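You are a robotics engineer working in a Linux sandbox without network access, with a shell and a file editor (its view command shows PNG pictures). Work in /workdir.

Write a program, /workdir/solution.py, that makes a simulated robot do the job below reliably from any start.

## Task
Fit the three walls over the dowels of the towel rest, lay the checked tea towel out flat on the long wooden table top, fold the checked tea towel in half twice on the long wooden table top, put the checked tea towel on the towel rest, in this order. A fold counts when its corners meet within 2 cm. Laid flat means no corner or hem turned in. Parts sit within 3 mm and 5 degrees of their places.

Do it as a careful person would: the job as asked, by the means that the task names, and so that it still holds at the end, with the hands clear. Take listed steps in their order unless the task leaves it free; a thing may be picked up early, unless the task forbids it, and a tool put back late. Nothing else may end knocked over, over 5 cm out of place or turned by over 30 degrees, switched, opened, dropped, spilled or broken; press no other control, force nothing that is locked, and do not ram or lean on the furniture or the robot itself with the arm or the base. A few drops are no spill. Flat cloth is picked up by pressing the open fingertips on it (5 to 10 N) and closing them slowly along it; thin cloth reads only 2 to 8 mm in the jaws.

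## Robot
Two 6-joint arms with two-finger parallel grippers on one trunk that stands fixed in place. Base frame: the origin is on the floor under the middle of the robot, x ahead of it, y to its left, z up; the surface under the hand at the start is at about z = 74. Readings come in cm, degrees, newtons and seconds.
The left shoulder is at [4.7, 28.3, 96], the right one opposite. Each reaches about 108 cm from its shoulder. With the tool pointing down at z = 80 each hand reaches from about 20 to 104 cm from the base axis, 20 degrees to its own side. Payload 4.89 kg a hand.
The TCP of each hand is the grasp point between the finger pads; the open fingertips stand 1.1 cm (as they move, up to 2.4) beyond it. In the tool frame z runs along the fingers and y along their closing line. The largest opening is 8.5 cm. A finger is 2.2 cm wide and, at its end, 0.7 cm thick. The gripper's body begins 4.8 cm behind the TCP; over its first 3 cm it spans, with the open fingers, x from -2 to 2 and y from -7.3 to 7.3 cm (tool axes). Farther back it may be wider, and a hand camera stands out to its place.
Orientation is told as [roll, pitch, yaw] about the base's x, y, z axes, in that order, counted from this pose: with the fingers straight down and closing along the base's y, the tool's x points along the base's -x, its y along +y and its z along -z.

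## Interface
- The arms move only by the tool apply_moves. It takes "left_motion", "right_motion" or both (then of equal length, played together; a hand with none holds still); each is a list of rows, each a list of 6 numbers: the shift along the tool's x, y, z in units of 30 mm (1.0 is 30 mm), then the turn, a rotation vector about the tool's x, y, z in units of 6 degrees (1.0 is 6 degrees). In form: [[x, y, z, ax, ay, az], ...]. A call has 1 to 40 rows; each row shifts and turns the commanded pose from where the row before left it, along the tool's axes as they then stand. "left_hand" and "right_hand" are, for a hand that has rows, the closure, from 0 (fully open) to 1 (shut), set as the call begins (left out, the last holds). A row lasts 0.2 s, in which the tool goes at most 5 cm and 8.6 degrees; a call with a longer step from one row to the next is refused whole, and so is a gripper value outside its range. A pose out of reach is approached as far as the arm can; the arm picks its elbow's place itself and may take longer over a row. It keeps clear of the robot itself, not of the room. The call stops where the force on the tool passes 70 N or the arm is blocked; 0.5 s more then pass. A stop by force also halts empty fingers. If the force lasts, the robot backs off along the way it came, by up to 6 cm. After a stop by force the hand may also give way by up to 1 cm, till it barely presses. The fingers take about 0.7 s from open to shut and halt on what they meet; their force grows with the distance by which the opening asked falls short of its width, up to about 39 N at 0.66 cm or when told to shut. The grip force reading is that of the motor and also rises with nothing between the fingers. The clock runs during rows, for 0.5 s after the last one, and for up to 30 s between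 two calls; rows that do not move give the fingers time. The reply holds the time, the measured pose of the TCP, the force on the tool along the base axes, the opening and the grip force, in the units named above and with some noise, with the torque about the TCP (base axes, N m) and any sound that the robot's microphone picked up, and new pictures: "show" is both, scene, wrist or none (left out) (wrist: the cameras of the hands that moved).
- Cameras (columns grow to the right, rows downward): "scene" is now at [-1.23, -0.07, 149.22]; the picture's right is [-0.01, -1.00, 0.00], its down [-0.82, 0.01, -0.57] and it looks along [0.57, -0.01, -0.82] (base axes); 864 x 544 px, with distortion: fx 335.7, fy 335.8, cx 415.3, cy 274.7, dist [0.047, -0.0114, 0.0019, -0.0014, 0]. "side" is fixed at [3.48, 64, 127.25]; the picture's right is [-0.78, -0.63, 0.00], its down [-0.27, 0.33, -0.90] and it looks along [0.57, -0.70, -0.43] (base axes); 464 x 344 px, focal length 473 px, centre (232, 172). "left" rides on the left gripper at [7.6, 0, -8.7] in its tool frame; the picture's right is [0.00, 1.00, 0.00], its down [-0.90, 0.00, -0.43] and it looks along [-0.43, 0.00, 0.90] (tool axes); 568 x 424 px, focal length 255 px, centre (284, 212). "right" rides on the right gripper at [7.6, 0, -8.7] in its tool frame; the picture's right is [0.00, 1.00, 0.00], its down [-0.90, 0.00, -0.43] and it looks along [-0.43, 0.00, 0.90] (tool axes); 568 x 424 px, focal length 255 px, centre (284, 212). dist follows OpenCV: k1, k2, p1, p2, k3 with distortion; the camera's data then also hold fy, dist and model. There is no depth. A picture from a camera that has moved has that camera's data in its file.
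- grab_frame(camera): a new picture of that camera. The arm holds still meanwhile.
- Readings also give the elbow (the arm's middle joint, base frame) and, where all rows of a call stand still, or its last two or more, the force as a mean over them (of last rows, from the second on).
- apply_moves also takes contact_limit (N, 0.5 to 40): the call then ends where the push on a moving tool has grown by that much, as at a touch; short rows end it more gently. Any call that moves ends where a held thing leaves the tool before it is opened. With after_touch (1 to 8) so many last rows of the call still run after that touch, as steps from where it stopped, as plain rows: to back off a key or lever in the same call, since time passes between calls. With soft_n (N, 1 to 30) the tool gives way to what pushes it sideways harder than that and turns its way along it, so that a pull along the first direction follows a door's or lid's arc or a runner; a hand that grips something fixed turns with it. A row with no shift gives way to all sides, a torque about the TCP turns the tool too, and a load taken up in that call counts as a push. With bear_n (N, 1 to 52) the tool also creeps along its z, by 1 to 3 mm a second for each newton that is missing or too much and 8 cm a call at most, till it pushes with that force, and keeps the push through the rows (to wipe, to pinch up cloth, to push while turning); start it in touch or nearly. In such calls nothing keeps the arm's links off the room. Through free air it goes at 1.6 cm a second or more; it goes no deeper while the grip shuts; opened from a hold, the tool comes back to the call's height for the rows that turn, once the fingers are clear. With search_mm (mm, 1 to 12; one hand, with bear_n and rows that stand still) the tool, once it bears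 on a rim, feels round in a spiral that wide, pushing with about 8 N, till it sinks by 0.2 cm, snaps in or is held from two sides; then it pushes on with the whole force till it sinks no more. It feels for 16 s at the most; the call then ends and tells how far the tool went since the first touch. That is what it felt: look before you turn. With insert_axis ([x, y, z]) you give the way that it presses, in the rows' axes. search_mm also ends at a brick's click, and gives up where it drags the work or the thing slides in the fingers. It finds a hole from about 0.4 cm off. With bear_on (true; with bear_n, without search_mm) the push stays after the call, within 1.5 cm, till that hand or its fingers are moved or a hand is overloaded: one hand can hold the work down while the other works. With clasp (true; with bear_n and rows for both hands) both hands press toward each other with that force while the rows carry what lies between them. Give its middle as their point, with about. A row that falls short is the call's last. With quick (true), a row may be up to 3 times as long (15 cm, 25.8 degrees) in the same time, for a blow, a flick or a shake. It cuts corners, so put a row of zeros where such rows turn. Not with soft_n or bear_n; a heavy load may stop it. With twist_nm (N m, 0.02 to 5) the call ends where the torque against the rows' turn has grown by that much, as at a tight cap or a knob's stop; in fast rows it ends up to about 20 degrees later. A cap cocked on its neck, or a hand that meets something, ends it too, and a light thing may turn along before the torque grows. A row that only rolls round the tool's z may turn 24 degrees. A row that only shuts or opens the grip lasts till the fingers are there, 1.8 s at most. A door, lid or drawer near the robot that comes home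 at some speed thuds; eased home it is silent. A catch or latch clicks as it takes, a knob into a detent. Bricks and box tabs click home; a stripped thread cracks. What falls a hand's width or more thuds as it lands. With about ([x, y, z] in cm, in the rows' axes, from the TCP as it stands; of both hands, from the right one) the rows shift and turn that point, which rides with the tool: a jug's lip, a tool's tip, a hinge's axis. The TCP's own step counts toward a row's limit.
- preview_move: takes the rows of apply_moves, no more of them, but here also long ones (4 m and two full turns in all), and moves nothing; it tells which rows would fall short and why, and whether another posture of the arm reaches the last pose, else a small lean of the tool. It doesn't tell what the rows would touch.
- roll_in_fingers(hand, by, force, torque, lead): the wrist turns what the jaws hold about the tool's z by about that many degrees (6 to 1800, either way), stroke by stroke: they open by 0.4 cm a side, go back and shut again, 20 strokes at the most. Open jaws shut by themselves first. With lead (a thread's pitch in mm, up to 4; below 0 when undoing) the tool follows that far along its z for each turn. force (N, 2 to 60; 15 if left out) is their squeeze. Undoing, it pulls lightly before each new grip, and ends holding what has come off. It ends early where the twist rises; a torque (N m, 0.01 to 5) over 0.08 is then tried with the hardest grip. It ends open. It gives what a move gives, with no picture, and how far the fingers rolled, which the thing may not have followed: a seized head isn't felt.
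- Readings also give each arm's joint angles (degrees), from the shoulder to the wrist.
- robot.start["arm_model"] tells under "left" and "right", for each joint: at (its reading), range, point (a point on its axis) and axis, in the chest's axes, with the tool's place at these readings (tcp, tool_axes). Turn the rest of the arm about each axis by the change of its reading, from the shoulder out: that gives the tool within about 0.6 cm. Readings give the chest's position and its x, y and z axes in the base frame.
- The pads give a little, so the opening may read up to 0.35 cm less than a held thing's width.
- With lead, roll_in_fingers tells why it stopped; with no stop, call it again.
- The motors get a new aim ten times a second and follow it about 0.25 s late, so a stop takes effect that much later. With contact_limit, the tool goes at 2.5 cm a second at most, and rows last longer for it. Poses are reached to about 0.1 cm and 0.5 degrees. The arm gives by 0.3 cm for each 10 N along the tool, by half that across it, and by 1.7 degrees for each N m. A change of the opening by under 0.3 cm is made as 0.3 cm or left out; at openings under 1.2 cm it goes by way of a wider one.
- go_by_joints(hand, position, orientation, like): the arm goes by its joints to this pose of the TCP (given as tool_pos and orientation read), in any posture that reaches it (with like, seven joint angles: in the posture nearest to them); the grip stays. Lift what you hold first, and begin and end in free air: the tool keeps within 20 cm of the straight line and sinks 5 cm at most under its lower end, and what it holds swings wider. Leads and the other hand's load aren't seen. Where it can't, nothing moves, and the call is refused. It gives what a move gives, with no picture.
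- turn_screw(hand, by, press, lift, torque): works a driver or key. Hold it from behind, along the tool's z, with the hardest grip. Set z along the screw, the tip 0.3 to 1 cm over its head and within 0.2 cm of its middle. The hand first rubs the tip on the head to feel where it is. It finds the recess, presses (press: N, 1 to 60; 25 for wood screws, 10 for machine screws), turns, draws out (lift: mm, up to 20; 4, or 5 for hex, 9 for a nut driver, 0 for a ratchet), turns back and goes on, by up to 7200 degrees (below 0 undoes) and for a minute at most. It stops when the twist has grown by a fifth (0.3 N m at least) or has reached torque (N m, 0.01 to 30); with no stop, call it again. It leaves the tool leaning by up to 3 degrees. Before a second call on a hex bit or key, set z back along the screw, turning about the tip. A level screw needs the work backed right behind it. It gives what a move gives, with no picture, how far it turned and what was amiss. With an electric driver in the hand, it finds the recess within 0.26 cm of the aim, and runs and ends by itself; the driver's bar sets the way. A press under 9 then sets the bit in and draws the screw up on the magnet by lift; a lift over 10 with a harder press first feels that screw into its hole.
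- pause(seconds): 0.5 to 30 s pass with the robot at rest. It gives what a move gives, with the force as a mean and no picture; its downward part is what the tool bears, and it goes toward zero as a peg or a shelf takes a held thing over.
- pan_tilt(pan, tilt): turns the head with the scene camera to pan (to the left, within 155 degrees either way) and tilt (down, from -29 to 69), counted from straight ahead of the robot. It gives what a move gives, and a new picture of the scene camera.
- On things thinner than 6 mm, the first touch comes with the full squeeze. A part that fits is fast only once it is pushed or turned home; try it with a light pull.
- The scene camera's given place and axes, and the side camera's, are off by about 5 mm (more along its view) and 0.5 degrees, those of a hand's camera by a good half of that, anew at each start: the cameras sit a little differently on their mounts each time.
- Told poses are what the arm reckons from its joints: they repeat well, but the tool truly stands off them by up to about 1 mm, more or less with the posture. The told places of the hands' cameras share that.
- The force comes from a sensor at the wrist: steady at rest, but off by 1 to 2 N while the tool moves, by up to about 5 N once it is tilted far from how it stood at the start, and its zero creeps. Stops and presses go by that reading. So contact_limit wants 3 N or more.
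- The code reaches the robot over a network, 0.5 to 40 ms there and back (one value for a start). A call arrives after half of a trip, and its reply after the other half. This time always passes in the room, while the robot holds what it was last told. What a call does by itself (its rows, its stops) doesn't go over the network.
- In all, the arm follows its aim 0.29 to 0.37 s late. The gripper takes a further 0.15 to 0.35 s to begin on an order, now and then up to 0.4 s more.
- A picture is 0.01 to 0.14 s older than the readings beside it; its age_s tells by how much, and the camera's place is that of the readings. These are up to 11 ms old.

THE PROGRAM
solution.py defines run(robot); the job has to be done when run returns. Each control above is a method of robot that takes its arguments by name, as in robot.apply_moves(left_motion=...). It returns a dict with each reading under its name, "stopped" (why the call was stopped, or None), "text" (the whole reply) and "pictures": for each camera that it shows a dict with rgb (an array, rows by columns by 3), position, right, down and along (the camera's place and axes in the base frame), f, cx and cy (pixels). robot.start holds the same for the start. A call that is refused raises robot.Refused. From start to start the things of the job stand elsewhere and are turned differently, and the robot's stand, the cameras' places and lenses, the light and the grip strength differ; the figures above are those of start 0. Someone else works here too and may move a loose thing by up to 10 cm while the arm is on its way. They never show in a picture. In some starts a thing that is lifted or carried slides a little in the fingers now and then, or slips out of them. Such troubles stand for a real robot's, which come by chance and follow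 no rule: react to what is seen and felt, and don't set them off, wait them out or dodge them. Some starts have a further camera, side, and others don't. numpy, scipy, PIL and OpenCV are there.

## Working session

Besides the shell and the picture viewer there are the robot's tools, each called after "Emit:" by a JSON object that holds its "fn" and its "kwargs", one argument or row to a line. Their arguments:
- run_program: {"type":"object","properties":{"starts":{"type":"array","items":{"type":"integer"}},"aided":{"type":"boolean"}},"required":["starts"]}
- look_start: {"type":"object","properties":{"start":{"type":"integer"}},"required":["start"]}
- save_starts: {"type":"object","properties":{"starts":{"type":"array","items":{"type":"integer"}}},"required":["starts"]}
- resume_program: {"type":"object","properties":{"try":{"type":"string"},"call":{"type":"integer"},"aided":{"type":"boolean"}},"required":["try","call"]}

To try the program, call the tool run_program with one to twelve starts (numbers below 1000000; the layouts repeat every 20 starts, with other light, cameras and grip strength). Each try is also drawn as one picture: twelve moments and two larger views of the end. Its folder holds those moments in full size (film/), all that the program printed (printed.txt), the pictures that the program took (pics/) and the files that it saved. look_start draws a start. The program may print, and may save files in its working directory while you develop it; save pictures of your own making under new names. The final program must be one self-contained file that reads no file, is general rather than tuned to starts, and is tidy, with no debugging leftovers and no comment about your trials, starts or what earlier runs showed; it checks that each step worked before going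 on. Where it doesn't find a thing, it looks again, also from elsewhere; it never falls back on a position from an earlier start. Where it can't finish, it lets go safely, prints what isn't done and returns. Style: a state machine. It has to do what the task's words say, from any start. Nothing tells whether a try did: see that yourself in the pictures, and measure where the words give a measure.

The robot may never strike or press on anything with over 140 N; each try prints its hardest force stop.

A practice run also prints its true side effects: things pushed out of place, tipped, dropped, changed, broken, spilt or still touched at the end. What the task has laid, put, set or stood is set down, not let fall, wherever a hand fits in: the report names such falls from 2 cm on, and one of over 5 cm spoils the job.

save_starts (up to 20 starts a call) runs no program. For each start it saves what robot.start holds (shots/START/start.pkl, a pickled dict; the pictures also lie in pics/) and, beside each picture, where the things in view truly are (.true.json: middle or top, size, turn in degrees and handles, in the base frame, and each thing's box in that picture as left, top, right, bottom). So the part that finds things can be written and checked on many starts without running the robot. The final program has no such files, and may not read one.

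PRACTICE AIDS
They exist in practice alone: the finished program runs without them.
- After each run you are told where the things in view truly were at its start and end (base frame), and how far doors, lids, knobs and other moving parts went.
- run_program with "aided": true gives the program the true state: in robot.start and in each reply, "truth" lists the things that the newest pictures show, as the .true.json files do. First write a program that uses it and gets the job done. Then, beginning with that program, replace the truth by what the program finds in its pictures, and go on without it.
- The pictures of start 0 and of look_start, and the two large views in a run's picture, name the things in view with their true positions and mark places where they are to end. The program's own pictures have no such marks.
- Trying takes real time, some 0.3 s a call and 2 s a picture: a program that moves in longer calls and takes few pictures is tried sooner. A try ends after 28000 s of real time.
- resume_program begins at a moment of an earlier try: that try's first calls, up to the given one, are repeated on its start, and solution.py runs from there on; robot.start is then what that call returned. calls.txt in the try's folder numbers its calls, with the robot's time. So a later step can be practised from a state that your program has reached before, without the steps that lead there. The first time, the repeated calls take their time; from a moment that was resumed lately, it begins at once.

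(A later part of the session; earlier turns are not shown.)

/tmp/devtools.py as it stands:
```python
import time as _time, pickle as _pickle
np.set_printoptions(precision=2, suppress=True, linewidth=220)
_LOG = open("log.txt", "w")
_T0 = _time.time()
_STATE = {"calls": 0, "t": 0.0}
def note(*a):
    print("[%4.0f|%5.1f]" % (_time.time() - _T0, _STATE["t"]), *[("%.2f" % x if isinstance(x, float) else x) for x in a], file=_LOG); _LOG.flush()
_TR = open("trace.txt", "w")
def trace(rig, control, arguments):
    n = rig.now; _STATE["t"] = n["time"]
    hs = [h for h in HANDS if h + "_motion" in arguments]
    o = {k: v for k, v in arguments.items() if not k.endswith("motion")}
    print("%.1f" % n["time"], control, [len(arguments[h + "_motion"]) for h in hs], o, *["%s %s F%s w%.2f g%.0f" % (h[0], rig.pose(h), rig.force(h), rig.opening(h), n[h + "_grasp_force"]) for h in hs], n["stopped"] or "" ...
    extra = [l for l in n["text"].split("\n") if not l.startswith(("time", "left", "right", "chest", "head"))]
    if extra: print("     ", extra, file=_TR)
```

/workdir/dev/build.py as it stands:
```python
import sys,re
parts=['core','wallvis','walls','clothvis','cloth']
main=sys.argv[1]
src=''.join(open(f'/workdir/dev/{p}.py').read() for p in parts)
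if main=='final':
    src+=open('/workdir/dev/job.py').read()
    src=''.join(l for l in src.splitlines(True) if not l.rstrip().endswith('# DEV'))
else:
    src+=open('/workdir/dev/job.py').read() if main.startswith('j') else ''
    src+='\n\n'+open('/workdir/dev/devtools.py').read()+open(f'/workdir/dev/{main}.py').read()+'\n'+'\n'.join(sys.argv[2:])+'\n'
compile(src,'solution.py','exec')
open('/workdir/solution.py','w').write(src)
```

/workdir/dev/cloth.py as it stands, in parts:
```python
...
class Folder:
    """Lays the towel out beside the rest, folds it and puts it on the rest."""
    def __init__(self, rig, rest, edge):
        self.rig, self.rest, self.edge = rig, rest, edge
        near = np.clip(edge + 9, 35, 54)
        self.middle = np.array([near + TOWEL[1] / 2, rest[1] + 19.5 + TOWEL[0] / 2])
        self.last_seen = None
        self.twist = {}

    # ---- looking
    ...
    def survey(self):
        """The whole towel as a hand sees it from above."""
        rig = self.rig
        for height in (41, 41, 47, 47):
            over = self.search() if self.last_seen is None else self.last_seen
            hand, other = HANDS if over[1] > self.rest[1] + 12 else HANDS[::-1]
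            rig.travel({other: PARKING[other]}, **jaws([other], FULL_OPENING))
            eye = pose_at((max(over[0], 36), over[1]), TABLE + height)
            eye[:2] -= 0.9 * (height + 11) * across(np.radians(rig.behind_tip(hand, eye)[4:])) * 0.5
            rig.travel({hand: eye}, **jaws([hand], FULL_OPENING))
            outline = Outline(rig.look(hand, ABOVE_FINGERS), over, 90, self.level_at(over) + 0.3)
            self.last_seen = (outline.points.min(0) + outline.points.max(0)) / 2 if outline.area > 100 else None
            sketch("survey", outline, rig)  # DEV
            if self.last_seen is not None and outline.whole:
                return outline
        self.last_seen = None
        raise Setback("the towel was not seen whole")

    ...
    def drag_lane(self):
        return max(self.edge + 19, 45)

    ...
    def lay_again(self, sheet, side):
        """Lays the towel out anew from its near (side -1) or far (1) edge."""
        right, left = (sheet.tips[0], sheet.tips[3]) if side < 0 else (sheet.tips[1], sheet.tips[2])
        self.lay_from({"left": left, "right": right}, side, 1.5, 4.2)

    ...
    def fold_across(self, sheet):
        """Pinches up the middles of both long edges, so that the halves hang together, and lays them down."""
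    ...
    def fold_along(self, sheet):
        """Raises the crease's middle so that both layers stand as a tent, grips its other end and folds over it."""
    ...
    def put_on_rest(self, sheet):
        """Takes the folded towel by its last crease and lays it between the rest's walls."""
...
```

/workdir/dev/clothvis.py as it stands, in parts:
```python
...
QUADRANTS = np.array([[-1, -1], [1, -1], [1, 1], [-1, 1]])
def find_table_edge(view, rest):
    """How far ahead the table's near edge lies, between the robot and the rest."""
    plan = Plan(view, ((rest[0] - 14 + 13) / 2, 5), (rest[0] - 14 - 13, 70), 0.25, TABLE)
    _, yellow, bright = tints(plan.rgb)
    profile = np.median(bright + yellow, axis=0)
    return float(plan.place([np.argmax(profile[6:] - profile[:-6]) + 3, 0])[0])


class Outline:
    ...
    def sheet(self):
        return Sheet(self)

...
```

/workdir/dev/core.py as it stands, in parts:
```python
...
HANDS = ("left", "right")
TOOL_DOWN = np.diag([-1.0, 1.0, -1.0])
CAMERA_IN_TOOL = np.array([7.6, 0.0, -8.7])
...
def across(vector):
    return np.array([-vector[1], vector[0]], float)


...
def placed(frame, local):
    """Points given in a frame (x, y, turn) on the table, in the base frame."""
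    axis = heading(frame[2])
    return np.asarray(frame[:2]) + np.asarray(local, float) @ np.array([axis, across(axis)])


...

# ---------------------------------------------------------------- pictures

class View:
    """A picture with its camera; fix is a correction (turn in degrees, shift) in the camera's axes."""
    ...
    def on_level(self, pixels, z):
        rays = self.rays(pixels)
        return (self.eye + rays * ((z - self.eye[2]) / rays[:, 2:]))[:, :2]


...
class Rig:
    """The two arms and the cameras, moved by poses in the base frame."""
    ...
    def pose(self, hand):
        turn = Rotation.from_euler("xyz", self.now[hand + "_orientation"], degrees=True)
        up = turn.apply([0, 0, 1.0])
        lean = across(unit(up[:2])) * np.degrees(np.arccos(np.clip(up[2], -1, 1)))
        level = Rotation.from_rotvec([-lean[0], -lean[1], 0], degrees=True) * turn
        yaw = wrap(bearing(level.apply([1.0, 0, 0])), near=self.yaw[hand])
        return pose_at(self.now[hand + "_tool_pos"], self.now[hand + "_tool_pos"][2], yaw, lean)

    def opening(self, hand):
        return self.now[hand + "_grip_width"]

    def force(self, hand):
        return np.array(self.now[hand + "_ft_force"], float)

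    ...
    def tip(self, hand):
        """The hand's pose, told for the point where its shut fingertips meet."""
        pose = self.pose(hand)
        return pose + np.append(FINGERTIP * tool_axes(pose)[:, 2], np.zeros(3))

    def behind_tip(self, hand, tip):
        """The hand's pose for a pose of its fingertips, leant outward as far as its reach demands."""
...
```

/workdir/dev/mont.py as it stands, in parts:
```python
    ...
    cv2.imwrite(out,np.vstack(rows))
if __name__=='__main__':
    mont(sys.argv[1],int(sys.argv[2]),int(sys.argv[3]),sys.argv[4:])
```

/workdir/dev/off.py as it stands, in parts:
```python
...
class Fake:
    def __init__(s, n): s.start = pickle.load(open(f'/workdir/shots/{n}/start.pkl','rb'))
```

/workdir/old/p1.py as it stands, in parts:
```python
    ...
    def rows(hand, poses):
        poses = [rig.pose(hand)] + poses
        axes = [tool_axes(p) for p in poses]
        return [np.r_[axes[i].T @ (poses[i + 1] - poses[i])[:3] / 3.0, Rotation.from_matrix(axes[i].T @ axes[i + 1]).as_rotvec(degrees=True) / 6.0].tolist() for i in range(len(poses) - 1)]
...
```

```bash
cd /workdir; cat dev/wallvis.py dev/walls.py
```

```text
# ---------------------------------------------------------------- finding the rest and its walls

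PLATE_SIZE = np.array([31.4, 24.0])
PLATE_TOP = TABLE + 1.2
DOWEL_TOP = TABLE + 3.0
WALL_HEIGHT = 3.6
WALL_THICKNESS = 1.6
HOLE_RADIUS = 0.45
DOWEL_RADIUS = 0.38
HOLE_SPAN = {"long": 23.0, "short": 14.0}
WALL_OVERHANG = 4.0
# Each wall's dowels in the rest's frame, whose y points from the open side to the long wall.
SEATS = (("long", np.array([[-11.5, 11.1], [11.5, 11.1]])),
         ("short", np.array([[-14.8, -7.9], [-14.8, 6.1]])),
         ("short", np.array([[14.8, -7.9], [14.8, 6.1]])))
DOWELS = np.vstack([dowels for _, dowels in SEATS])


def dark_wood(plan, table):
    red, yellow, bright = tints(plan.rgb)
    red, yellow = red - table[0], yellow - table[1]
    return (plan.seen & (red > 0.04) & (red < 0.5) & (red - 0.4 * yellow > 0.075) & (yellow > -0.2)
            & (bright > 3.0))


def ring_response(plan, radius):
    """At each cell, how steadily the picture darkens outward across a circle of that radius (-1 to 1)."""
    bright = tints(plan.rgb, 0.04 / plan.step)[2]
    slopes = [cv2.Sobel(bright, cv2.CV_32F, 1 - i, i, scale=0.125 / plan.step) for i in range(2)]
    size = np.hypot(*slopes) + 0.6
    reach = int((radius + 0.2) / plan.step) + 1
    offsets = np.meshgrid(*[np.arange(-reach, reach + 1) * plan.step] * 2)
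    distance = np.hypot(*offsets) + 1e-6
    ring = np.exp(-0.5 * ((distance - radius) / max(0.05, 0.6 * plan.step)) ** 2)
    return -sum(cv2.filter2D(slope / size, -1, (ring / ring.sum() * offset / distance).astype(np.float32))
                for slope, offset in zip(slopes, offsets)) * plan.seen


def find_disc(view, near, z, radius, sign, within):
    """The middle of a pale (sign 1) or dark (sign -1) disc on the level z near a place, or None."""
    plan = Plan(view, near, 2 * (within + radius + 0.3), 0.025, z)
    response = sign * ring_response(plan, radius)
    rows, columns = np.indices(response.shape)
    response[np.linalg.norm(plan.place(np.dstack([columns, rows])) - near, axis=-1) > within] = -1
    row, column = np.unravel_index(response.argmax(), response.shape)
    place = plan.place([column, row])
    if response[row, column] < 0.42 or plan.sample(ndimage.minimum_filter(plan.seen, 41), [place])[0] < 1:
        return None
    peak = np.maximum(response - 0.9 * response[row, column], 0) * (np.hypot(rows - row, columns - column) < 8)
    return plan.place(ndimage.center_of_mass(peak)[::-1])


def fit_frame(local, found):
    """The frame (x, y, turn) that best carries local points onto found ones, and each point's miss."""
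    a, b = local - local.mean(0), found - found.mean(0)
    turn = bearing([np.sum(a * b), np.sum(a[:, 0] * b[:, 1] - a[:, 1] * b[:, 0])])
    frame = np.append(found.mean(0) - placed([0, 0, turn], local.mean(0)), turn)
    return frame, np.linalg.norm(placed(frame, local) - found, axis=1)


def find_pegs(view, frame, fitted, within):
    """Where a view shows the six dowels, or the holes over them where a wall is fitted: index -> point."""
    found = {}
    for index, near in enumerate(placed(frame, DOWELS)):
        z, radius, sign = ((PLATE_TOP + WALL_HEIGHT, HOLE_RADIUS, -1) if index // 2 in fitted
                           else (DOWEL_TOP, DOWEL_RADIUS, 1))
        place = find_disc(view, near, z, radius, sign, within)
        if place is not None:
            found[index] = np.append(place, z)
    return found


def frame_from_pegs(found, tolerance):
    """The rest's frame from the most pegs that agree on it (three at least), and those pegs."""
    for count in range(len(found), 2, -1):
        for chosen in itertools.combinations(found, count):
            frame, misses = fit_frame(DOWELS[list(chosen)], np.array([found[i][:2] for i in chosen]))
            if misses.max() < tolerance:
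                return frame, {i: found[i] for i in chosen}
    return None, {}


def find_plate(view):
    """The rough frame of the rest's plate, which may be half a turn out, or None."""
    plan = Plan(view, (65, -10), (110, 150), 0.3, PLATE_TOP)
    wood = dark_wood(plan, table_tints(plan)).astype(np.float32)
    signed = np.where(plan.seen, 2 * wood - 1, 0).astype(np.float32)
    best = (0.0, None)
    for turn in range(0, 180, 3):
        kernel = np.zeros((161, 161), np.float32)
        for margin, weight in ((2.0, -1.0), (0.0, 1.0)):
            outline = placed([0, 0, turn], (PLATE_SIZE / 2 + margin) * [[1, 1], [-1, 1], [-1, -1], [1, -1]])
            cv2.fillConvexPoly(kernel, np.round(outline / plan.step + 80).astype(np.int32), weight)
        _, score, _, cell = cv2.minMaxLoc(cv2.filter2D(signed, -1, kernel / np.abs(kernel).sum(),
                                                       borderType=cv2.BORDER_CONSTANT))
        if score > best[0]:
            best = (score, np.append(plan.place(cell), turn))
    return best[1] if best[0] > 0.55 else None


def find_holes(view, z):
    """The holes that a view shows in dark wood on the level z, and that wood."""
    plan = Plan(view, view.on_level([view.middle], z)[0], 100, 0.1, z)
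    wood = dark_wood(plan, table_tints(plan))
    response = -ring_response(plan, HOLE_RADIUS)
    peaks = (response == ndimage.maximum_filter(response, 11)) & (response > 0.45)
    holes = plan.place(np.argwhere(peaks)[:, ::-1])
    rims = holes[:, None] + 0.65 * heading(np.arange(0, 360, 30)).T
    bright = tints(plan.rgb)[2]
    dark = plan.sample(bright, rims).min(1) > plan.sample(bright, holes) + 0.25
    return holes[dark & (plan.sample(wood, rims).mean(1) > 0.7)], plan, wood


def find_walls(view):
    """The walls that stand on the table in a view, as (kind, its two holes)."""
    holes, plan, wood = find_holes(view, TABLE + WALL_HEIGHT)
    red, _, bright = tints(plan.rgb)
    matches = []
    for pair in itertools.combinations(range(len(holes)), 2):
        first, second = holes[list(pair)]
        span = np.linalg.norm(second - first)
        kind = min(HOLE_SPAN, key=lambda name: abs(HOLE_SPAN[name] - span))
        if abs(span / HOLE_SPAN[kind] - 1) > 0.035:
            continue
        axis = unit(second - first)
        along = np.arange(-WALL_OVERHANG + 1, span + WALL_OVERHANG - 1, 0.2)
        top = first + along[(np.abs(along) > 0.9) & (np.abs(along - span) > 0.9), None] * axis
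        top = top[plan.sample(plan.seen, top) > 0.99]
        strips = {side: top + side * across(axis) for side in (-1.15, -0.4, 0, 0.4, 1.15)}

        def contrast(a, b):
            return sum(weight * np.abs(plan.sample(tint, strips[a]) - plan.sample(tint, strips[b]))
                       for tint, weight in ((bright, 1), (red, 2)))

        unevenness = np.percentile(contrast(-0.4, 0.4), 85)
        edges = min(np.median(contrast(-1.15, -0.4)), np.median(contrast(1.15, 0.4)))
        if plan.sample(wood, top).mean() > 0.85 and unevenness < 0.25 and edges > 0.07:
            matches.append((unevenness, pair, kind))
    walls, used = [], set()
    for _, pair, kind in sorted(matches):
        if used.isdisjoint(pair):
            used.update(pair)
            walls.append((kind, holes[list(pair)]))
    return walls


def find_held_wall(view, pose, hole_x, top):
    """The held wall's hole under the camera and the wall's direction, or None.

    hole_x is how far from the grip the hole is expected, top the level of the wall's top face.
    """
    axis = tool_axes(pose)[:2, 0]
    found = [find_disc(view, pose[:2] + (hole_x + shift) * axis, top, HOLE_RADIUS, -1, 0.8) for shift in (0, -1.3, 1.3)]
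    hole = next((place for place in found if place is not None), None)
    if hole is None:
        return None
    plan = Plan(view, pose[:2] + 5 * axis, 12, 0.02, top)
    along = np.arange(2.0, 9.0, 0.1)
    sideways = np.arange(-1.2, 1.201, 0.02)
    grid = pose[:2] + along[:, None, None] * axis + sideways[:, None] * across(axis)
    red, _, bright = tints(plan.rgb, 1.5)
    steps = sum(weight * np.abs(np.gradient(plan.sample(tint, grid), axis=1)) for tint, weight in ((bright, 1), (red, 2)))
    best = (0.0, 0.0)
    for turn in np.arange(-1.5, 1.501, 0.03):
        middle = (hole - pose[:2]) @ across(axis) + (along - (hole - pose[:2]) @ axis) * np.radians(turn)
        score = sum(ndimage.map_coordinates(steps, [np.arange(len(along)), (middle + edge + 1.2) / 0.02], order=1).mean()
                    for edge in np.r_[-0.82:-0.77:0.02, 0.78:0.83:0.02])
        best = max(best, (score, turn))
    return hole, bearing(axis) + best[1]


def calibrate(sightings, frame):
    """The camera's correction and the rest's frame that explain sightings (view, pegs), and what is left."""
    def misses(unknowns):
        fix, pegs = unknowns[:6], placed(unknowns[6:], DOWELS)
        off = [View(view.picture, fix).on_level([view.project(point)], point[2])[0] - pegs[index]
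               for view, found in sightings for index, point in found.items()]
        return np.r_[np.ravel(off) / 0.04, fix / 0.6]

    solved = least_squares(misses, np.r_[np.zeros(6), frame], loss="soft_l1", x_scale=0.3)
    return solved.x[:6], solved.x[6:], 0.04 * float(np.percentile(np.abs(solved.fun[:-6]), 85))


# ---------------------------------------------------------------- fitting the walls

GRIP_LEVEL = TABLE + 3.9
CARRY_LEVEL = TABLE + 10.5



class Joiner:
    """Finds the towel rest and fits its walls with the right hand."""

    hand = "right"

    def __init__(self, rig):
        self.rig = rig
        self.frame = None
        self.fitted = set()

    def look_from(self, eye, z, yaw, **options):
        """A picture with the hand's camera over the place eye."""
        pose = pose_at(np.asarray(eye) + CAMERA_IN_TOOL[0] * heading(yaw), z, yaw)
        while self.rig.slack(self.hand, pose) < 0 and np.linalg.norm(pose[:2] - [40, -25]) > 5:
            pose[:2] += unit([40, -25] - pose[:2])
        self.travel(pose, **options)
        return self.rig.look(self.hand)

    def travel(self, pose, **options):
        """Rises, crosses and sinks to a pose."""
        here = self.rig.pose(self.hand)
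        level = max(here[2], pose[2])
        route = [raised(here, level - here[2]), raised(pose, level - pose[2]), pose]
        self.rig.go({self.hand: route}, **options)

    def lookouts(self):
        """Pictures from one place after another, to search in."""
        for x, y, yaw in ((38, -24, 0), (55, -24, 0), (22, -24, 0), (45, -5, 0), (45, -42, 0), (55, -45, 90)):
            yield self.look_from((x, y), TABLE + 42, yaw, **jaws([self.hand], FULL_OPENING))

    def read_pegs(self, view, frames, within=1.2, tolerance=0.35):
        """The frame, of those offered, under which a view shows most pegs, made exact; and these pegs."""
        readings = [frame_from_pegs(find_pegs(view, frame, self.fitted, within), tolerance) for frame in frames]
        return max(readings, key=lambda reading: len(reading[1]))

    def find_rest(self):
        """Finds the plate and which way round it lies."""
        for view in itertools.chain([self.rig.look("scene")], self.lookouts()):
            rough = find_plate(view)
            if rough is None:
                continue
            for back, z in ((14, 26), (8, 33)):
                view = self.look_from(rough[:2] - [back, 0], TABLE + z, 0)
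                closer = find_plate(view)
                rough = rough if closer is None else closer
                frame, pegs = self.read_pegs(view, [rough, rough + [0, 0, 180]])
                if len(pegs) >= 5:
                    self.frame = frame
                    return
        raise Setback("the towel rest was not found")

    def calibrate_camera(self):
        """Learns how the hand's camera really sits from the pegs, seen from several sides."""
        sightings = []
        for back, z, yaw in ((12, 36, 0), (12, 17, 0), (12, 20, 90), (12, 32, 90), (12, 30, -90), (12, 19, -90)):
            view = self.look_from(self.frame[:2] - back * heading(yaw) - [3 * abs(yaw) / 90, 0], TABLE + z, yaw)
            sightings.append((view, self.read_pegs(view, [self.frame])[1]))
        if sum(len(pegs) >= 3 for _, pegs in sightings) < 5:
            raise Setback("the dowels were not seen from all sides")
        fix, frame, left_over = calibrate(sightings, self.frame)
        note("calibrated", fix, frame, left_over, [len(p) for _, p in sightings])  # DEV
        if left_over > 0.15:
            raise Setback("the towel rest did not keep its place while it was measured")
        self.rig.fix[self.hand], self.frame = fix, frame

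    def inspect(self):
        """Looks down on the rest, and learns where it lies and which walls sit on it."""
        for back, z in ((11, 24), (6, 30), (15, 30)):
            view = self.look_from(self.frame[:2] - [back, 0], TABLE + z, 0, **jaws([self.hand], FULL_OPENING))
            holes = find_pegs(view, self.frame, range(3), 0.6)
            self.fitted = {seat for seat in range(3) if 2 * seat in holes and 2 * seat + 1 in holes}
            frame, pegs = self.read_pegs(view, [self.frame], tolerance=0.2)
            note("inspect", frame, list(pegs), self.fitted, [np.round(placed(frame, DOWELS[i]) - p[:2], 2) for i, p in pegs.items()])  # DEV
            if len(pegs) == 6:
                self.frame = frame
                return
        raise Setback("the towel rest is not as it was left")

    def loose(self, walls, kind):
        """Those walls of a kind that do not stand on the rest."""
        inside = lambda point: (np.abs(placed([0, 0, -self.frame[2]], point - self.frame[:2])) < PLATE_SIZE / 2).all()
        return [holes for name, holes in walls if name == kind and not inside(holes.mean(0))]

    def find_wall(self, kind):
        for view in itertools.chain((self.look_from(self.frame[:2] - [back, 0], TABLE + 30, 0) for back in (30,)),
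                                    self.lookouts()):
            walls = self.loose(find_walls(view), kind)
            if walls:
                return min(walls, key=lambda holes: np.linalg.norm(holes.mean(0) - self.frame[:2]))
        raise Setback(f"no loose {kind} wall was found")

    def grip_pose(self, holes, z, near_yaw):
        """Where the hand holds a wall so that its camera looks down into one hole."""
        yaw = wrap(bearing(holes[1] - holes[0]), 180, near_yaw)
        off_middle = max(np.linalg.norm(holes[1] - holes[0]) / 2 - 8.3, 0)
        return pose_at(holes.mean(0) - off_middle * heading(yaw), z, yaw)

    def pick_wall(self, kind):
        rig, hand = self.rig, self.hand
        holes = self.find_wall(kind)
        for _ in range(4):
            self.travel(self.grip_pose(holes, TABLE + 17, -80), **jaws([hand], FULL_OPENING))
            walls = self.loose(find_walls(rig.look(hand)), kind)
            if not walls:
                holes = self.find_wall(kind)
                continue
            aimed, holes = holes, min(walls, key=lambda wall: np.linalg.norm(wall.mean(0) - holes.mean(0)))
            if np.linalg.norm(holes.mean(0) - aimed.mean(0)) < 1.0:
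                break
        else:
            raise Setback(f"the {kind} wall could not be made out from close by")
        grip = self.grip_pose(holes, GRIP_LEVEL, -80)
        rig.go({hand: raised(grip, 3.5)}, **jaws([hand], 2.8))
        rig.settle(hand, raised(grip, 3.5))
        if rig.move({hand: grip}, contact_limit=8):
            raise Setback("the fingers met something beside the wall")
        rig.settle(hand, grip)
        rig.hold([hand], **jaws([hand], 0))
        self.top_over_grip = TABLE + WALL_HEIGHT - rig.pose(hand)[2]
        rig.go({hand: raised(grip, CARRY_LEVEL - GRIP_LEVEL)}, speed=12)
        self.check_grip()

    def check_grip(self):
        if not WALL_THICKNESS - 0.5 < self.rig.opening(self.hand) < WALL_THICKNESS + 0.3:
            raise Setback("the wall is not in the fingers")

    def aim_wall(self, seat):
        """Carries the held wall over the rest and returns the pose at which it is seated."""
        rig, hand = self.rig, self.hand
        kind, dowels = SEATS[seat]
        near_yaw = -80 if kind == "long" else 10
        grip = self.grip_pose(placed(self.frame, dowels), CARRY_LEVEL, near_yaw)
        inward = np.r_[unit(placed([0, 0, self.frame[2]], [0, -1] if kind == "long" else [-dowels[0, 0], 0])), 0, 0, 0, 0]
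        rig.go({hand: [grip + 9 * inward, raised(grip + 9 * inward, 9)]}, speed=15)
        self.check_grip()
        frame, pegs = self.read_pegs(rig.look(hand), [self.frame], within=0.6, tolerance=0.12)
        note("aim high", frame, list(pegs), self.frame)  # DEV
        if frame is None:
            raise Setback("the towel rest has moved")
        self.frame = frame
        grip = self.grip_pose(placed(frame, dowels), CARRY_LEVEL, near_yaw)
        rig.go({hand: grip + 3 * inward}, speed=15)
        view, pose = rig.look(hand), rig.pose(hand)
        near, far = sorted(placed(frame, dowels), key=lambda dowel: dowel @ heading(grip[3]))
        held = find_held_wall(view, pose, np.linalg.norm(near - grip[:2]), pose[2] + self.top_over_grip)
        dowel = find_disc(view, near, DOWEL_TOP, DOWEL_RADIUS, 1, 0.4)
        if held is None or dowel is None:
            raise Setback("the hole and its dowel were not both seen")
        hole, direction = held
        turn = wrap(bearing(near - far) - direction)
        note("aim low", "dowel off", dowel - near, "hole in tool", placed([0, 0, -pose[3]], hole - pose[:2]), "wall dir", wrap(direction - pose[3] - 180), "turn", turn)  # DEV
        return pose_at(dowel - placed([0, 0, turn], hole - pose[:2]), PLATE_TOP + WALL_HEIGHT - self.top_over_grip, pose[3] + turn)

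    def seat_wall(self, seated):
        rig, hand = self.rig, self.hand
        over = raised(seated, DOWEL_TOP - PLATE_TOP + 0.5)
        rig.go({hand: [raised(over, CARRY_LEVEL - over[2]), over]}, speed=10)
        rig.settle(hand, over)
        rig.move({hand: raised(seated, -0.3)}, speed=2.5, contact_limit=8)
        note("inserted", rig.pose(hand) - seated, rig.force(hand), rig.now[hand + "_moment"])  # DEV
        if rig.pose(hand)[2] > seated[2] + 1.2:
            rig.hold([hand], 2, bear_n=18, search_mm=3)
            note("searched", rig.pose(hand) - seated, rig.force(hand), rig.now["text"][-300:])  # DEV
        rig.hold([hand], 6, bear_n=20)
        note("pressed", rig.pose(hand) - seated, rig.force(hand), rig.now[hand + "_moment"])  # DEV
        if rig.pose(hand)[2] > seated[2] + 0.25:
            raise Setback("the wall did not go down over its dowels")
        rig.hold([hand], **jaws([hand], 3.0))
        rig.go({hand: raised(rig.pose(hand), 8)}, speed=12)

    def fit_wall(self, seat):
        self.pick_wall(SEATS[seat][0])
        self.seat_wall(self.aim_wall(seat))
```

```bash
cd /workdir; python3 - <<'E'
import re
s=open('dev/cloth.py').read()
s=s.replace("""            eye[:2] -= 0.9 * (height + 11) * across(np.radians(rig.behind_tip(hand, eye)[4:])) * 0.5
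""","""            eye[:2] -= 0.55 * height * across(np.radians(rig.behind_tip(hand, eye)[4:]))
""")
s=s.replace("""        self.twist = {}
""","""        self.trailing = -1
""")
open('dev/cloth.py','w').write(s)
E
cat > dev/mock.py <<'E'
"""kinematic mock with a painted towel, to catch python errors and check reach"""
import pickle, sys, numpy as np, cv2
from scipy.spatial.transform import Rotation as R
src=''.join(open(f'/workdir/dev/{p}.py').read() for p in ['core','wallvis','walls','clothvis','cloth'])
exec(compile(src,'all.py','exec'))
np.set_printoptions(precision=1, suppress=True, linewidth=220)
VERB=[False]
def note(*a):
    if VERB[0]: print(*a)
def trace(rig,c,a):
    if VERB[0]: print('   %5.1f'%rig.now['time'],[len(a[k]) for k in a if k.endswith('motion')],rig.tip('left'),rig.tip('right'),{k:v for k,v in a.items() if not k.endswith('motion')})
def sketch(*a): pass
def report(*a): pass
class Mock:
    class Refused(Exception): pass
    def __init__(s,n):
        s.start=pickle.load(open(f'/workdir/shots/{n}/start.pkl','rb')); s.now=dict(s.start); s.poly=None; s.gridturn=0; s.mind=99
    def axes(s,h): return R.from_euler('xyz',s.now[h+'_orientation'],degrees=True).as_matrix()@TOOL_DOWN
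    def apply_moves(s,**a):
        s.now=dict(s.now); s.now['stopped']=None
        n=0
        for h in HANDS:
            if h+'_motion' not in a: continue
            A=s.axes(h); p=np.array(s.now[h+'_tool_pos'],float); rows=a[h+'_motion']; n=len(rows)
            assert 1<=n<=40
            if 'contact_limit' in a and len([k for k in a if k.endswith('motion')])==2: rows=rows[:max(1,int(len(rows)*0.45))]
            for r in rows:
                r=np.array(r); assert np.linalg.norm(r[:3])*3<=5 and np.linalg.norm(r[3:])*6<=8.6,r
                p=p+A@r[:3]*3; A=A@R.from_rotvec(r[3:]*6,degrees=True).as_matrix()
            s.now[h+'_ft_force']=[0,0,0]
            if 'bear_n' in a: s.now[h+'_ft_force']=[0,0,7]
            s.now[h+'_tool_pos']=p.tolist(); s.now[h+'_orientation']=R.from_matrix(A@TOOL_DOWN).as_euler('xyz',degrees=True).tolist()
            if h+'_hand' in a: s.now[h+'_grip_width']=max(8.5*(1-a[h+'_hand']),0.3)
        s.now['time']+=0.5+0.2*n
        return s.now
    def grab_frame(s,camera):
        if camera=='scene': pic=dict(s.start['pictures']['scene'])
        else:
            A=s.axes(camera); pic=dict(position=np.array(s.now[camera+'_tool_pos'])+A@CAMERA_IN_TOOL,right=A@[0,1,0],down=A@[-.9026,0,-.4305],along=A@[-.4305,0,.9026],f=255,cx=284,cy=212,rgb=np.zeros((424,568,3),np.uint8))
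        v=View(pic); H,W=pic['rgb'].shape[:2]; px=np.dstack(np.meshgrid(np.arange(W),np.arange(H))).reshape(-1,2)
        q=v.on_level(px,74.3); img=np.tile(np.array([200,170,125],np.uint8),(H*W,1))
        m=np.zeros((1000,1000),np.uint8); cv2.fillPoly(m,[np.round((np.array(s.poly)+[0,100])*5).astype(np.int32)],1)
        c=np.clip(np.round((q+[0,100])*5),0,999).astype(int); inside=m[c[:,1],c[:,0]]>0
        l=placed([0,0,-s.gridturn],q-s.poly[0]); white=(np.abs(l%5-2.5)<0.45).any(1)
        img[inside]=[190,50,50]; img[inside&white]=[230,225,220]
        pic['rgb']=img.reshape(H,W,3); return {'pictures':{camera:pic}}
def rect(c,size,turn=0): return placed([*c,turn],QUADRANTS*np.array(size)/2)
if __name__=='__main__':
    import json
    for n in map(int,sys.argv[1].split(',')):
        VERB[0]=len(sys.argv)>2
        m=Mock(n); rig=Rig(m)
        T=json.load(open(f'/workdir/shots/{n}/pics/000_scene.true.json')); T=T if isinstance(T,list) else T['things']
        t=[t for t in T if t['name']=='towel rest'][0]; rest=np.array([*t['centre'][:2],t['yaw']])
        edge=find_table_edge(View(m.start['pictures']['scene']),rest); f=Folder(rig,rest,edge); print(n,'edge',edge,'middle',f.middle,'rest',rest)
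        def stage(name,poly,fn,gt=0):
            m.poly=np.array(poly); m.gridturn=gt; t0=rig.now['time']
            if VERB[0]: print('==',name)
            try: o=f.survey(); fn(o); print('  ',name,'ok %.0f s'%(rig.now['time']-t0))
            except Setback as e: print('  ',name,'SETBACK',e)
        x,y=f.drag_lane(),f.middle[1]
        stage('draw',rect((edge+20,20),(20,25),20),f.draw_out)
        stage('diag',[(x,y+18),(x+9,y+6),(x+5,y-12),(x,y-22),(x-7,y-10),(x-8,y+6)],f.lay_diagonal)
        e=f.middle-[15,3]
        stage('open',[e+[0,-26],e+[23,-11],e+[16,0],e+[23,11],e+[0,26]],f.open_out,33)
        stage('again',rect(f.middle,(30,45),3),lambda o:f.lay_again(o.sheet(),-1),3)
        stage('again+',rect(f.middle,(30,45),3),lambda o:f.lay_again(o.sheet(),1),3)
        stage('across',rect(f.middle,(30,45),3),lambda o:f.fold_across(o.sheet()),3)
        stage('along',rect(f.middle-[0,10],(30,22),2),lambda o:f.fold_along(o.sheet()),2)
        stage('put',rect(f.middle-[6,10],(15,22),2),lambda o:f.put_on_rest(o.sheet()),2)
E
ls shots/0 shots/0/pics; python3 dev/mock.py 0,1,10,13
```

```text
shots/0:
pics
start.pkl

shots/0/pics:
000_left.json
000_left.png
000_left.true.json
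000_right.json
000_right.png
000_right.true.json
000_scene.json
000_scene.png
000_scene.true.json
000_side.json
000_side.png
000_side.true.json
0 edge 28.125 middle [52.1 21.5] rest [ 59.5 -20.5 -85. ]
   draw ok 27 s
   diag ok 48 s
   open ok 35 s
   again ok 32 s
   again+ ok 34 s
   across ok 30 s
   along ok 33 s
   put ok 33 s
1 edge 19.425 middle [50.  25.8] rest [ 50.6 -16.2 -89. ]
   draw ok 28 s
   diag ok 48 s
   open ok 37 s
   again ok 34 s
   again+ ok 35 s
   across ok 30 s
   along ok 33 s
   put ok 33 s
10 edge 49.575 middle [69. 27.] rest [ 80.9 -15.   84. ]
   draw ok 28 s
   diag ok 48 s
   open ok 36 s
   again ok 34 s
   again+ ok 35 s
   across ok 30 s
   along ok 33 s
   put ok 34 s
13 edge 38.425 middle [62.4 20.7] rest [ 70.6 -21.3 -91. ]
   draw ok 28 s
   diag ok 48 s
   open ok 36 s
   again ok 33 s
   again+ ok 34 s
   across ok 30 s
   along ok 33 s
   put ok 33 s
```

```bash
cd /workdir; python3 dev/build.py k1
```

```text
(no output)
```

Emit:
{"fn": "run_program", "kwargs": {
  "starts": [0,1,6,10,13,16],
  "aided": true
}}

```text
start 0: the program ran to its end; ended at 420 s after 195 calls; force stops 1, the hardest at 70 N; side effects: none; picture: runs/031_start0/film.png
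truly, at the start (base frame, cm): towel rest middle [59.5, -20.5, 75.5], turned -85.0 degrees; long wall middle [42.9, -20.7, 75.8], turned -92.0 degrees; short wall middle [38.6, -25.6, 75.8], turned -88.0 degrees; short wall middle [32.8, -13.7, 75.8], turned -99.0 degrees; checked tea towel middle [58.2, 27.0, 76.5], its own corners [[62.2, 36.5, 76.3], [50.5, 26.9, 75.8], [50.6, 21.5, 77.7], [67.2, 25.4, 74.1]], 21% lying open; long wooden table top top [64.0, 10.0, 74.0], turned 90.0 degrees; towel rest top [58.6, -20.6, 75.2], turned -85.0 degrees; sponge box middle [64.0, -55.5, 75.8], turned -90.0 degrees; descaler box middle [54.5, -48.0, 75.4], turned 0.0 degrees; scourer box middle [51.5, -56.5, 75.9], turned 0.0 degrees; towel rest leaflet middle [86.9, -10.6, 87.3], turned -89.0 degrees; glove box middle [41.0, -48.0, 75.3], turned 0.0 degrees; dish soap box middle [39.0, -56.5, 75.5], turned 0.0 degrees; brown carton left top flap middle [57.0, -73.0, 74.9], turned to 0.0 degrees (shut 90.0, open 0.0)
truly, at the end (base frame, cm): towel rest middle [59.5, -20.5, 75.5], turned -85.0 degrees; long wall middle [42.9, -20.7, 75.8], turned -92.0 degrees; short wall middle [38.6, -25.6, 75.8], turned -88.0 degrees; short wall middle [31.9, -13.7, 75.8], turned -91.0 degrees; checked tea towel middle [50.8, 22.4, 74.2], its own corners [[36.6, 0.6, 75.2], [37.3, 42.0, 74.1], [63.7, 45.0, 74.6], [65.7, 0.5, 74.1]], 94% lying open; long wooden table top top [64.0, 10.0, 74.0], turned 90.0 degrees; towel rest top [58.6, -20.6, 75.2], turned -85.0 degrees; glass tier middle [49.0, 74.8, 76.1], turned -90.0 degrees
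truly, parts that move: brown carton left top flap turns from 90 (shut) to 0 (open) degrees: 0 at the start, 0 to 0 on the way, 0 at the end

start 1: the program ran to its end; ended at 129 s after 61 calls; force stops 1, the hardest at 70 N; side effects: tea towel is still touched; picture: runs/031_start1/film.png
truly, at the start (base frame, cm): towel rest middle [50.6, -16.2, 75.5], turned -89.0 degrees; long wall middle [33.7, -23.0, 75.8], turned -84.0 degrees; short wall middle [27.5, -26.2, 75.8], turned -91.0 degrees; short wall middle [22.8, -29.7, 75.8], turned -90.0 degrees; checked tea towel middle [49.0, 15.9, 76.1], its own corners [[47.9, 25.1, 76.9], [43.0, 11.6, 74.1], [45.2, 6.5, 75.9], [58.1, 23.8, 74.1]], 23% lying open; long wooden table top top [54.0, 5.0, 74.0], turned 90.0 degrees; towel rest top [49.7, -16.2, 75.2], turned -89.0 degrees; towel rest leaflet middle [76.7, -14.4, 87.3], turned -87.0 degrees; descaler box middle [44.5, -53.0, 75.4], turned 0.0 degrees
truly, at the end (base frame, cm): towel rest middle [50.6, -16.2, 75.5], turned -89.0 degrees; long wall middle [33.7, -23.0, 75.8], turned -84.0 degrees; short wall middle [27.5, -26.2, 75.8], turned -91.0 degrees; short wall middle [22.8, -29.7, 75.8], turned -90.0 degrees; checked tea towel middle [26.7, 41.8, 77.6], its own corners [[28.8, 28.2, 75.5], [24.4, 49.4, 74.1], [28.1, 48.4, 89.6], [33.3, 36.5, 74.1]], 17% lying open; long wooden table top top [54.0, 5.0, 74.0], turned 90.0 degrees; towel rest top [49.7, -16.2, 75.2], turned -89.0 degrees; glass tier middle [39.0, 69.8, 76.1], turned -90.0 degrees; cutlery cup middle [53.5, 62.5, 78.3], turned -90.0 degrees; drying peg middle [53.5, 69.4, 77.4], turned -90.0 degrees; drying peg middle [53.5, 75.2, 77.4], turned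 -90.0 degrees; drying peg middle [53.5, 81.0, 77.4], turned -90.0 degrees

start 6: the program ran to its end; ended at 407 s after 188 calls; force stops 2, the hardest at 70 N; side effects: tea towel is still touched; picture: runs/031_start6/film.png
truly, at the start (base frame, cm): towel rest middle [63.9, -26.7, 75.5], turned 89.0 degrees; long wall middle [47.6, -37.2, 75.8], turned -88.0 degrees; short wall middle [43.0, -41.1, 75.8], turned -88.0 degrees; short wall middle [38.4, -35.5, 75.8], turned -85.0 degrees; checked tea towel middle [67.5, 4.6, 76.2], its own corners [[68.3, 15.1, 76.2], [57.4, 0.4, 74.1], [62.6, -2.1, 76.3], [78.1, 10.3, 74.1]], 27% lying open; long wooden table top top [69.0, -10.0, 74.0], turned 90.0 degrees; towel rest top [64.8, -26.7, 75.2], turned 89.0 degrees; descaler box middle [59.5, -68.0, 75.4], turned 0.0 degrees; towel rest leaflet middle [88.5, -17.5, 87.3], turned -90.0 degrees; glove box middle [46.0, -68.0, 75.3], turned 0.0 degrees; sponge box middle [69.0, -75.5, 75.8], turned -90.0 degrees; scourer box middle [56.5, -76.5, 75.9], turned 0.0 degrees
truly, at the end (base frame, cm): towel rest middle [63.9, -26.7, 75.5], turned 89.0 degrees; long wall middle [47.6, -37.2, 75.8], turned -88.0 degrees; short wall middle [43.0, -41.1, 75.8], turned -88.0 degrees; short wall middle [38.4, -35.5, 75.8], turned -85.0 degrees; checked tea towel middle [35.1, 12.7, 74.7], its own corners [[38.4, 34.6, 79.8], [42.6, 6.3, 74.1], [39.7, -12.7, 75.2], [37.6, 27.2, 74.4]], 26% lying open; long wooden table top top [69.0, -10.0, 74.0], turned 90.0 degrees; towel rest top [64.8, -26.7, 75.2], turned 89.0 degrees; glass tier middle [54.0, 54.8, 76.1], turned -90.0 degrees; cutlery cup middle [68.5, 47.5, 78.3], turned -90.0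 degrees; drying peg middle [68.5, 54.4, 77.4], turned -90.0 degrees; drying peg middle [68.5, 60.2, 77.4], turned -90.0 degrees

start 10: the program ran to its end; ended at 427 s after 206 calls; force stops 0; side effects: tea towel on the floor; picture: runs/031_start10/film.png
truly, at the start (base frame, cm): towel rest middle [80.9, -15.0, 75.5], turned 84.0 degrees; long wall middle [62.3, -25.8, 75.8], turned -90.0 degrees; short wall middle [58.5, -27.5, 75.8], turned -89.0 degrees; short wall middle [52.4, -21.6, 75.8], turned -91.0 degrees; checked tea towel middle [73.9, 22.5, 76.0], its own corners [[74.0, 32.3, 76.0], [69.5, 17.6, 74.1], [70.0, 14.9, 77.4], [84.1, 29.0, 74.1]], 23% lying open; long wooden table top top [84.0, 5.0, 74.0], turned 90.0 degrees; towel rest top [81.8, -15.1, 75.2], turned 84.0 degrees; glove box middle [61.0, -53.0, 75.3], turned 0.0 degrees
truly, at the end (base frame, cm): towel rest middle [80.9, -15.0, 75.5], turned 84.0 degrees; long wall middle [62.3, -25.8, 75.8], turned -90.0 degrees; short wall middle [58.5, -27.5, 75.8], turned -89.0 degrees; short wall middle [52.4, -21.6, 75.8], turned -91.0 degrees; checked tea towel middle [46.4, 47.6, 2.1], its own corners [[51.6, 65.9, 0.1], [52.2, 32.7, 0.1], [45.3, 45.3, 0.1], [45.8, 56.0, 0.1]], 24% lying open; long wooden table top top [84.0, 5.0, 74.0], turned 90.0 degrees; towel rest top [81.8, -15.1, 75.2], turned 84.0 degrees

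start 13: the program ran to its end; ended at 334 s after 161 calls; force stops 0; side effects: none; picture: runs/031_start13/film.png
truly, at the start (base frame, cm): towel rest middle [70.6, -21.3, 75.5], turned -91.0 degrees; long wall middle [53.7, -29.6, 75.8], turned 93.0 degrees; short wall middle [47.0, -26.0, 75.8], turned -92.0 degrees; short wall middle [41.9, -21.4, 75.8], turned -87.0 degrees; checked tea towel middle [70.8, 25.4, 76.2], its own corners [[69.4, 35.5, 75.1], [63.4, 18.5, 74.4], [68.0, 18.6, 77.5], [78.7, 29.9, 74.1]], 24% lying open; long wooden table top top [74.0, 5.0, 74.0], turned 90.0 degrees; towel rest top [69.7, -21.3, 75.2], turned -91.0 degrees; descaler box middle [64.5, -53.0, 75.4], turned 0.0 degrees; glove box middle [51.0, -53.0, 75.3], turned 0.0 degrees; scourer box middle [61.5, -61.5, 75.9], turned 0.0 degrees; sponge box middle [74.0, -60.5, 75.8], turned -90.0 degrees; dish soap box middle [49.0, -61.5, 75.5], turned 0.0 degrees
truly, at the end (base frame, cm): towel rest middle [70.6, -21.3, 75.5], turned -91.0 degrees; long wall middle [53.7, -29.6, 75.8], turned 93.0 degrees; short wall middle [47.0, -26.0, 75.8], turned -92.0 degrees; short wall middle [41.9, -21.4, 75.8], turned -87.0 degrees; checked tea towel middle [69.9, -20.5, 75.6], its own corners [[77.7, -10.3, 75.6], [76.8, -10.3, 75.3], [75.1, -8.9, 76.6], [75.9, -11.3, 77.6]], 27% lying open; long wooden table top top [74.0, 5.0, 74.0], turned 90.0 degrees; towel rest top [69.7, -21.3, 75.2], turned -91.0 degrees; glass tier middle [59.0, 69.8, 76.1], turned -90.0 degrees; towel rest leaflet middle [96.1, -11.1, 87.3], turned -87.0 degrees

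start 16: the program ran to its end; ended at 429 s after 205 calls; force stops 5, the hardest at 70 N; side effects: tea towel is still touched; picture: runs/031_start16/film.png
truly, at the start (base frame, cm): towel rest middle [49.7, -23.6, 75.5], turned 85.0 degrees; long wall middle [33.7, -31.9, 75.8], turned -92.0 degrees; short wall middle [28.9, -32.8, 75.8], turned -87.0 degrees; short wall middle [23.3, -25.8, 75.8], turned 88.0 degrees; checked tea towel middle [53.7, 13.5, 76.4], its own corners [[56.1, 23.5, 76.2], [44.6, 13.2, 74.3], [46.9, 8.5, 78.7], [65.7, 12.0, 74.1]], 24% lying open; long wooden table top top [54.0, -5.0, 74.0], turned 90.0 degrees; towel rest top [50.6, -23.7, 75.2], turned 85.0 degrees; towel rest leaflet middle [76.2, -30.2, 87.3], turned -86.0 degrees; sponge box middle [54.0, -70.5, 75.8], turned -90.0 degrees; descaler box middle [44.5, -63.0, 75.4], turned 0.0 degrees; scourer box middle [41.5, -71.5, 75.9], turned 0.0 degrees; glove box middle [31.0, -63.0, 75.3], turned 0.0 degrees
truly, at the end (base frame, cm): towel rest middle [49.7, -23.6, 75.5], turned 85.0 degrees; long wall middle [33.7, -31.9, 75.8], turned -92.0 degrees; short wall middle [28.9, -32.8, 75.8], turned -87.0 degrees; short wall middle [23.3, -25.8, 75.8], turned 88.0 degrees; checked tea towel middle [40.4, 15.7, 74.6], its own corners [[56.5, 5.1, 75.6], [33.6, 40.5, 74.3], [54.2, 26.1, 75.1], [33.0, -9.8, 75.0]], 54% lying open; long wooden table top top [54.0, -5.0, 74.0], turned 90.0 degrees; towel rest top [50.6, -23.7, 75.2], turned 85.0 degrees; glass tier middle [39.0, 59.8, 76.1], turned -90.0 degrees; cutlery cup middle [53.5, 52.5, 78.3], turned -90.0 degrees; drying peg middle [53.5, 59.4, 77.4], turned -90.0 degrees; drying peg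 middle [53.5, 65.2, 77.4], turned -90.0 degrees; drying peg middle [53.5, 71.0, 77.4], turned -90.0 degrees; towel rest leaflet middle [76.2, -30.2, 87.3], turned -86.0 degrees
```

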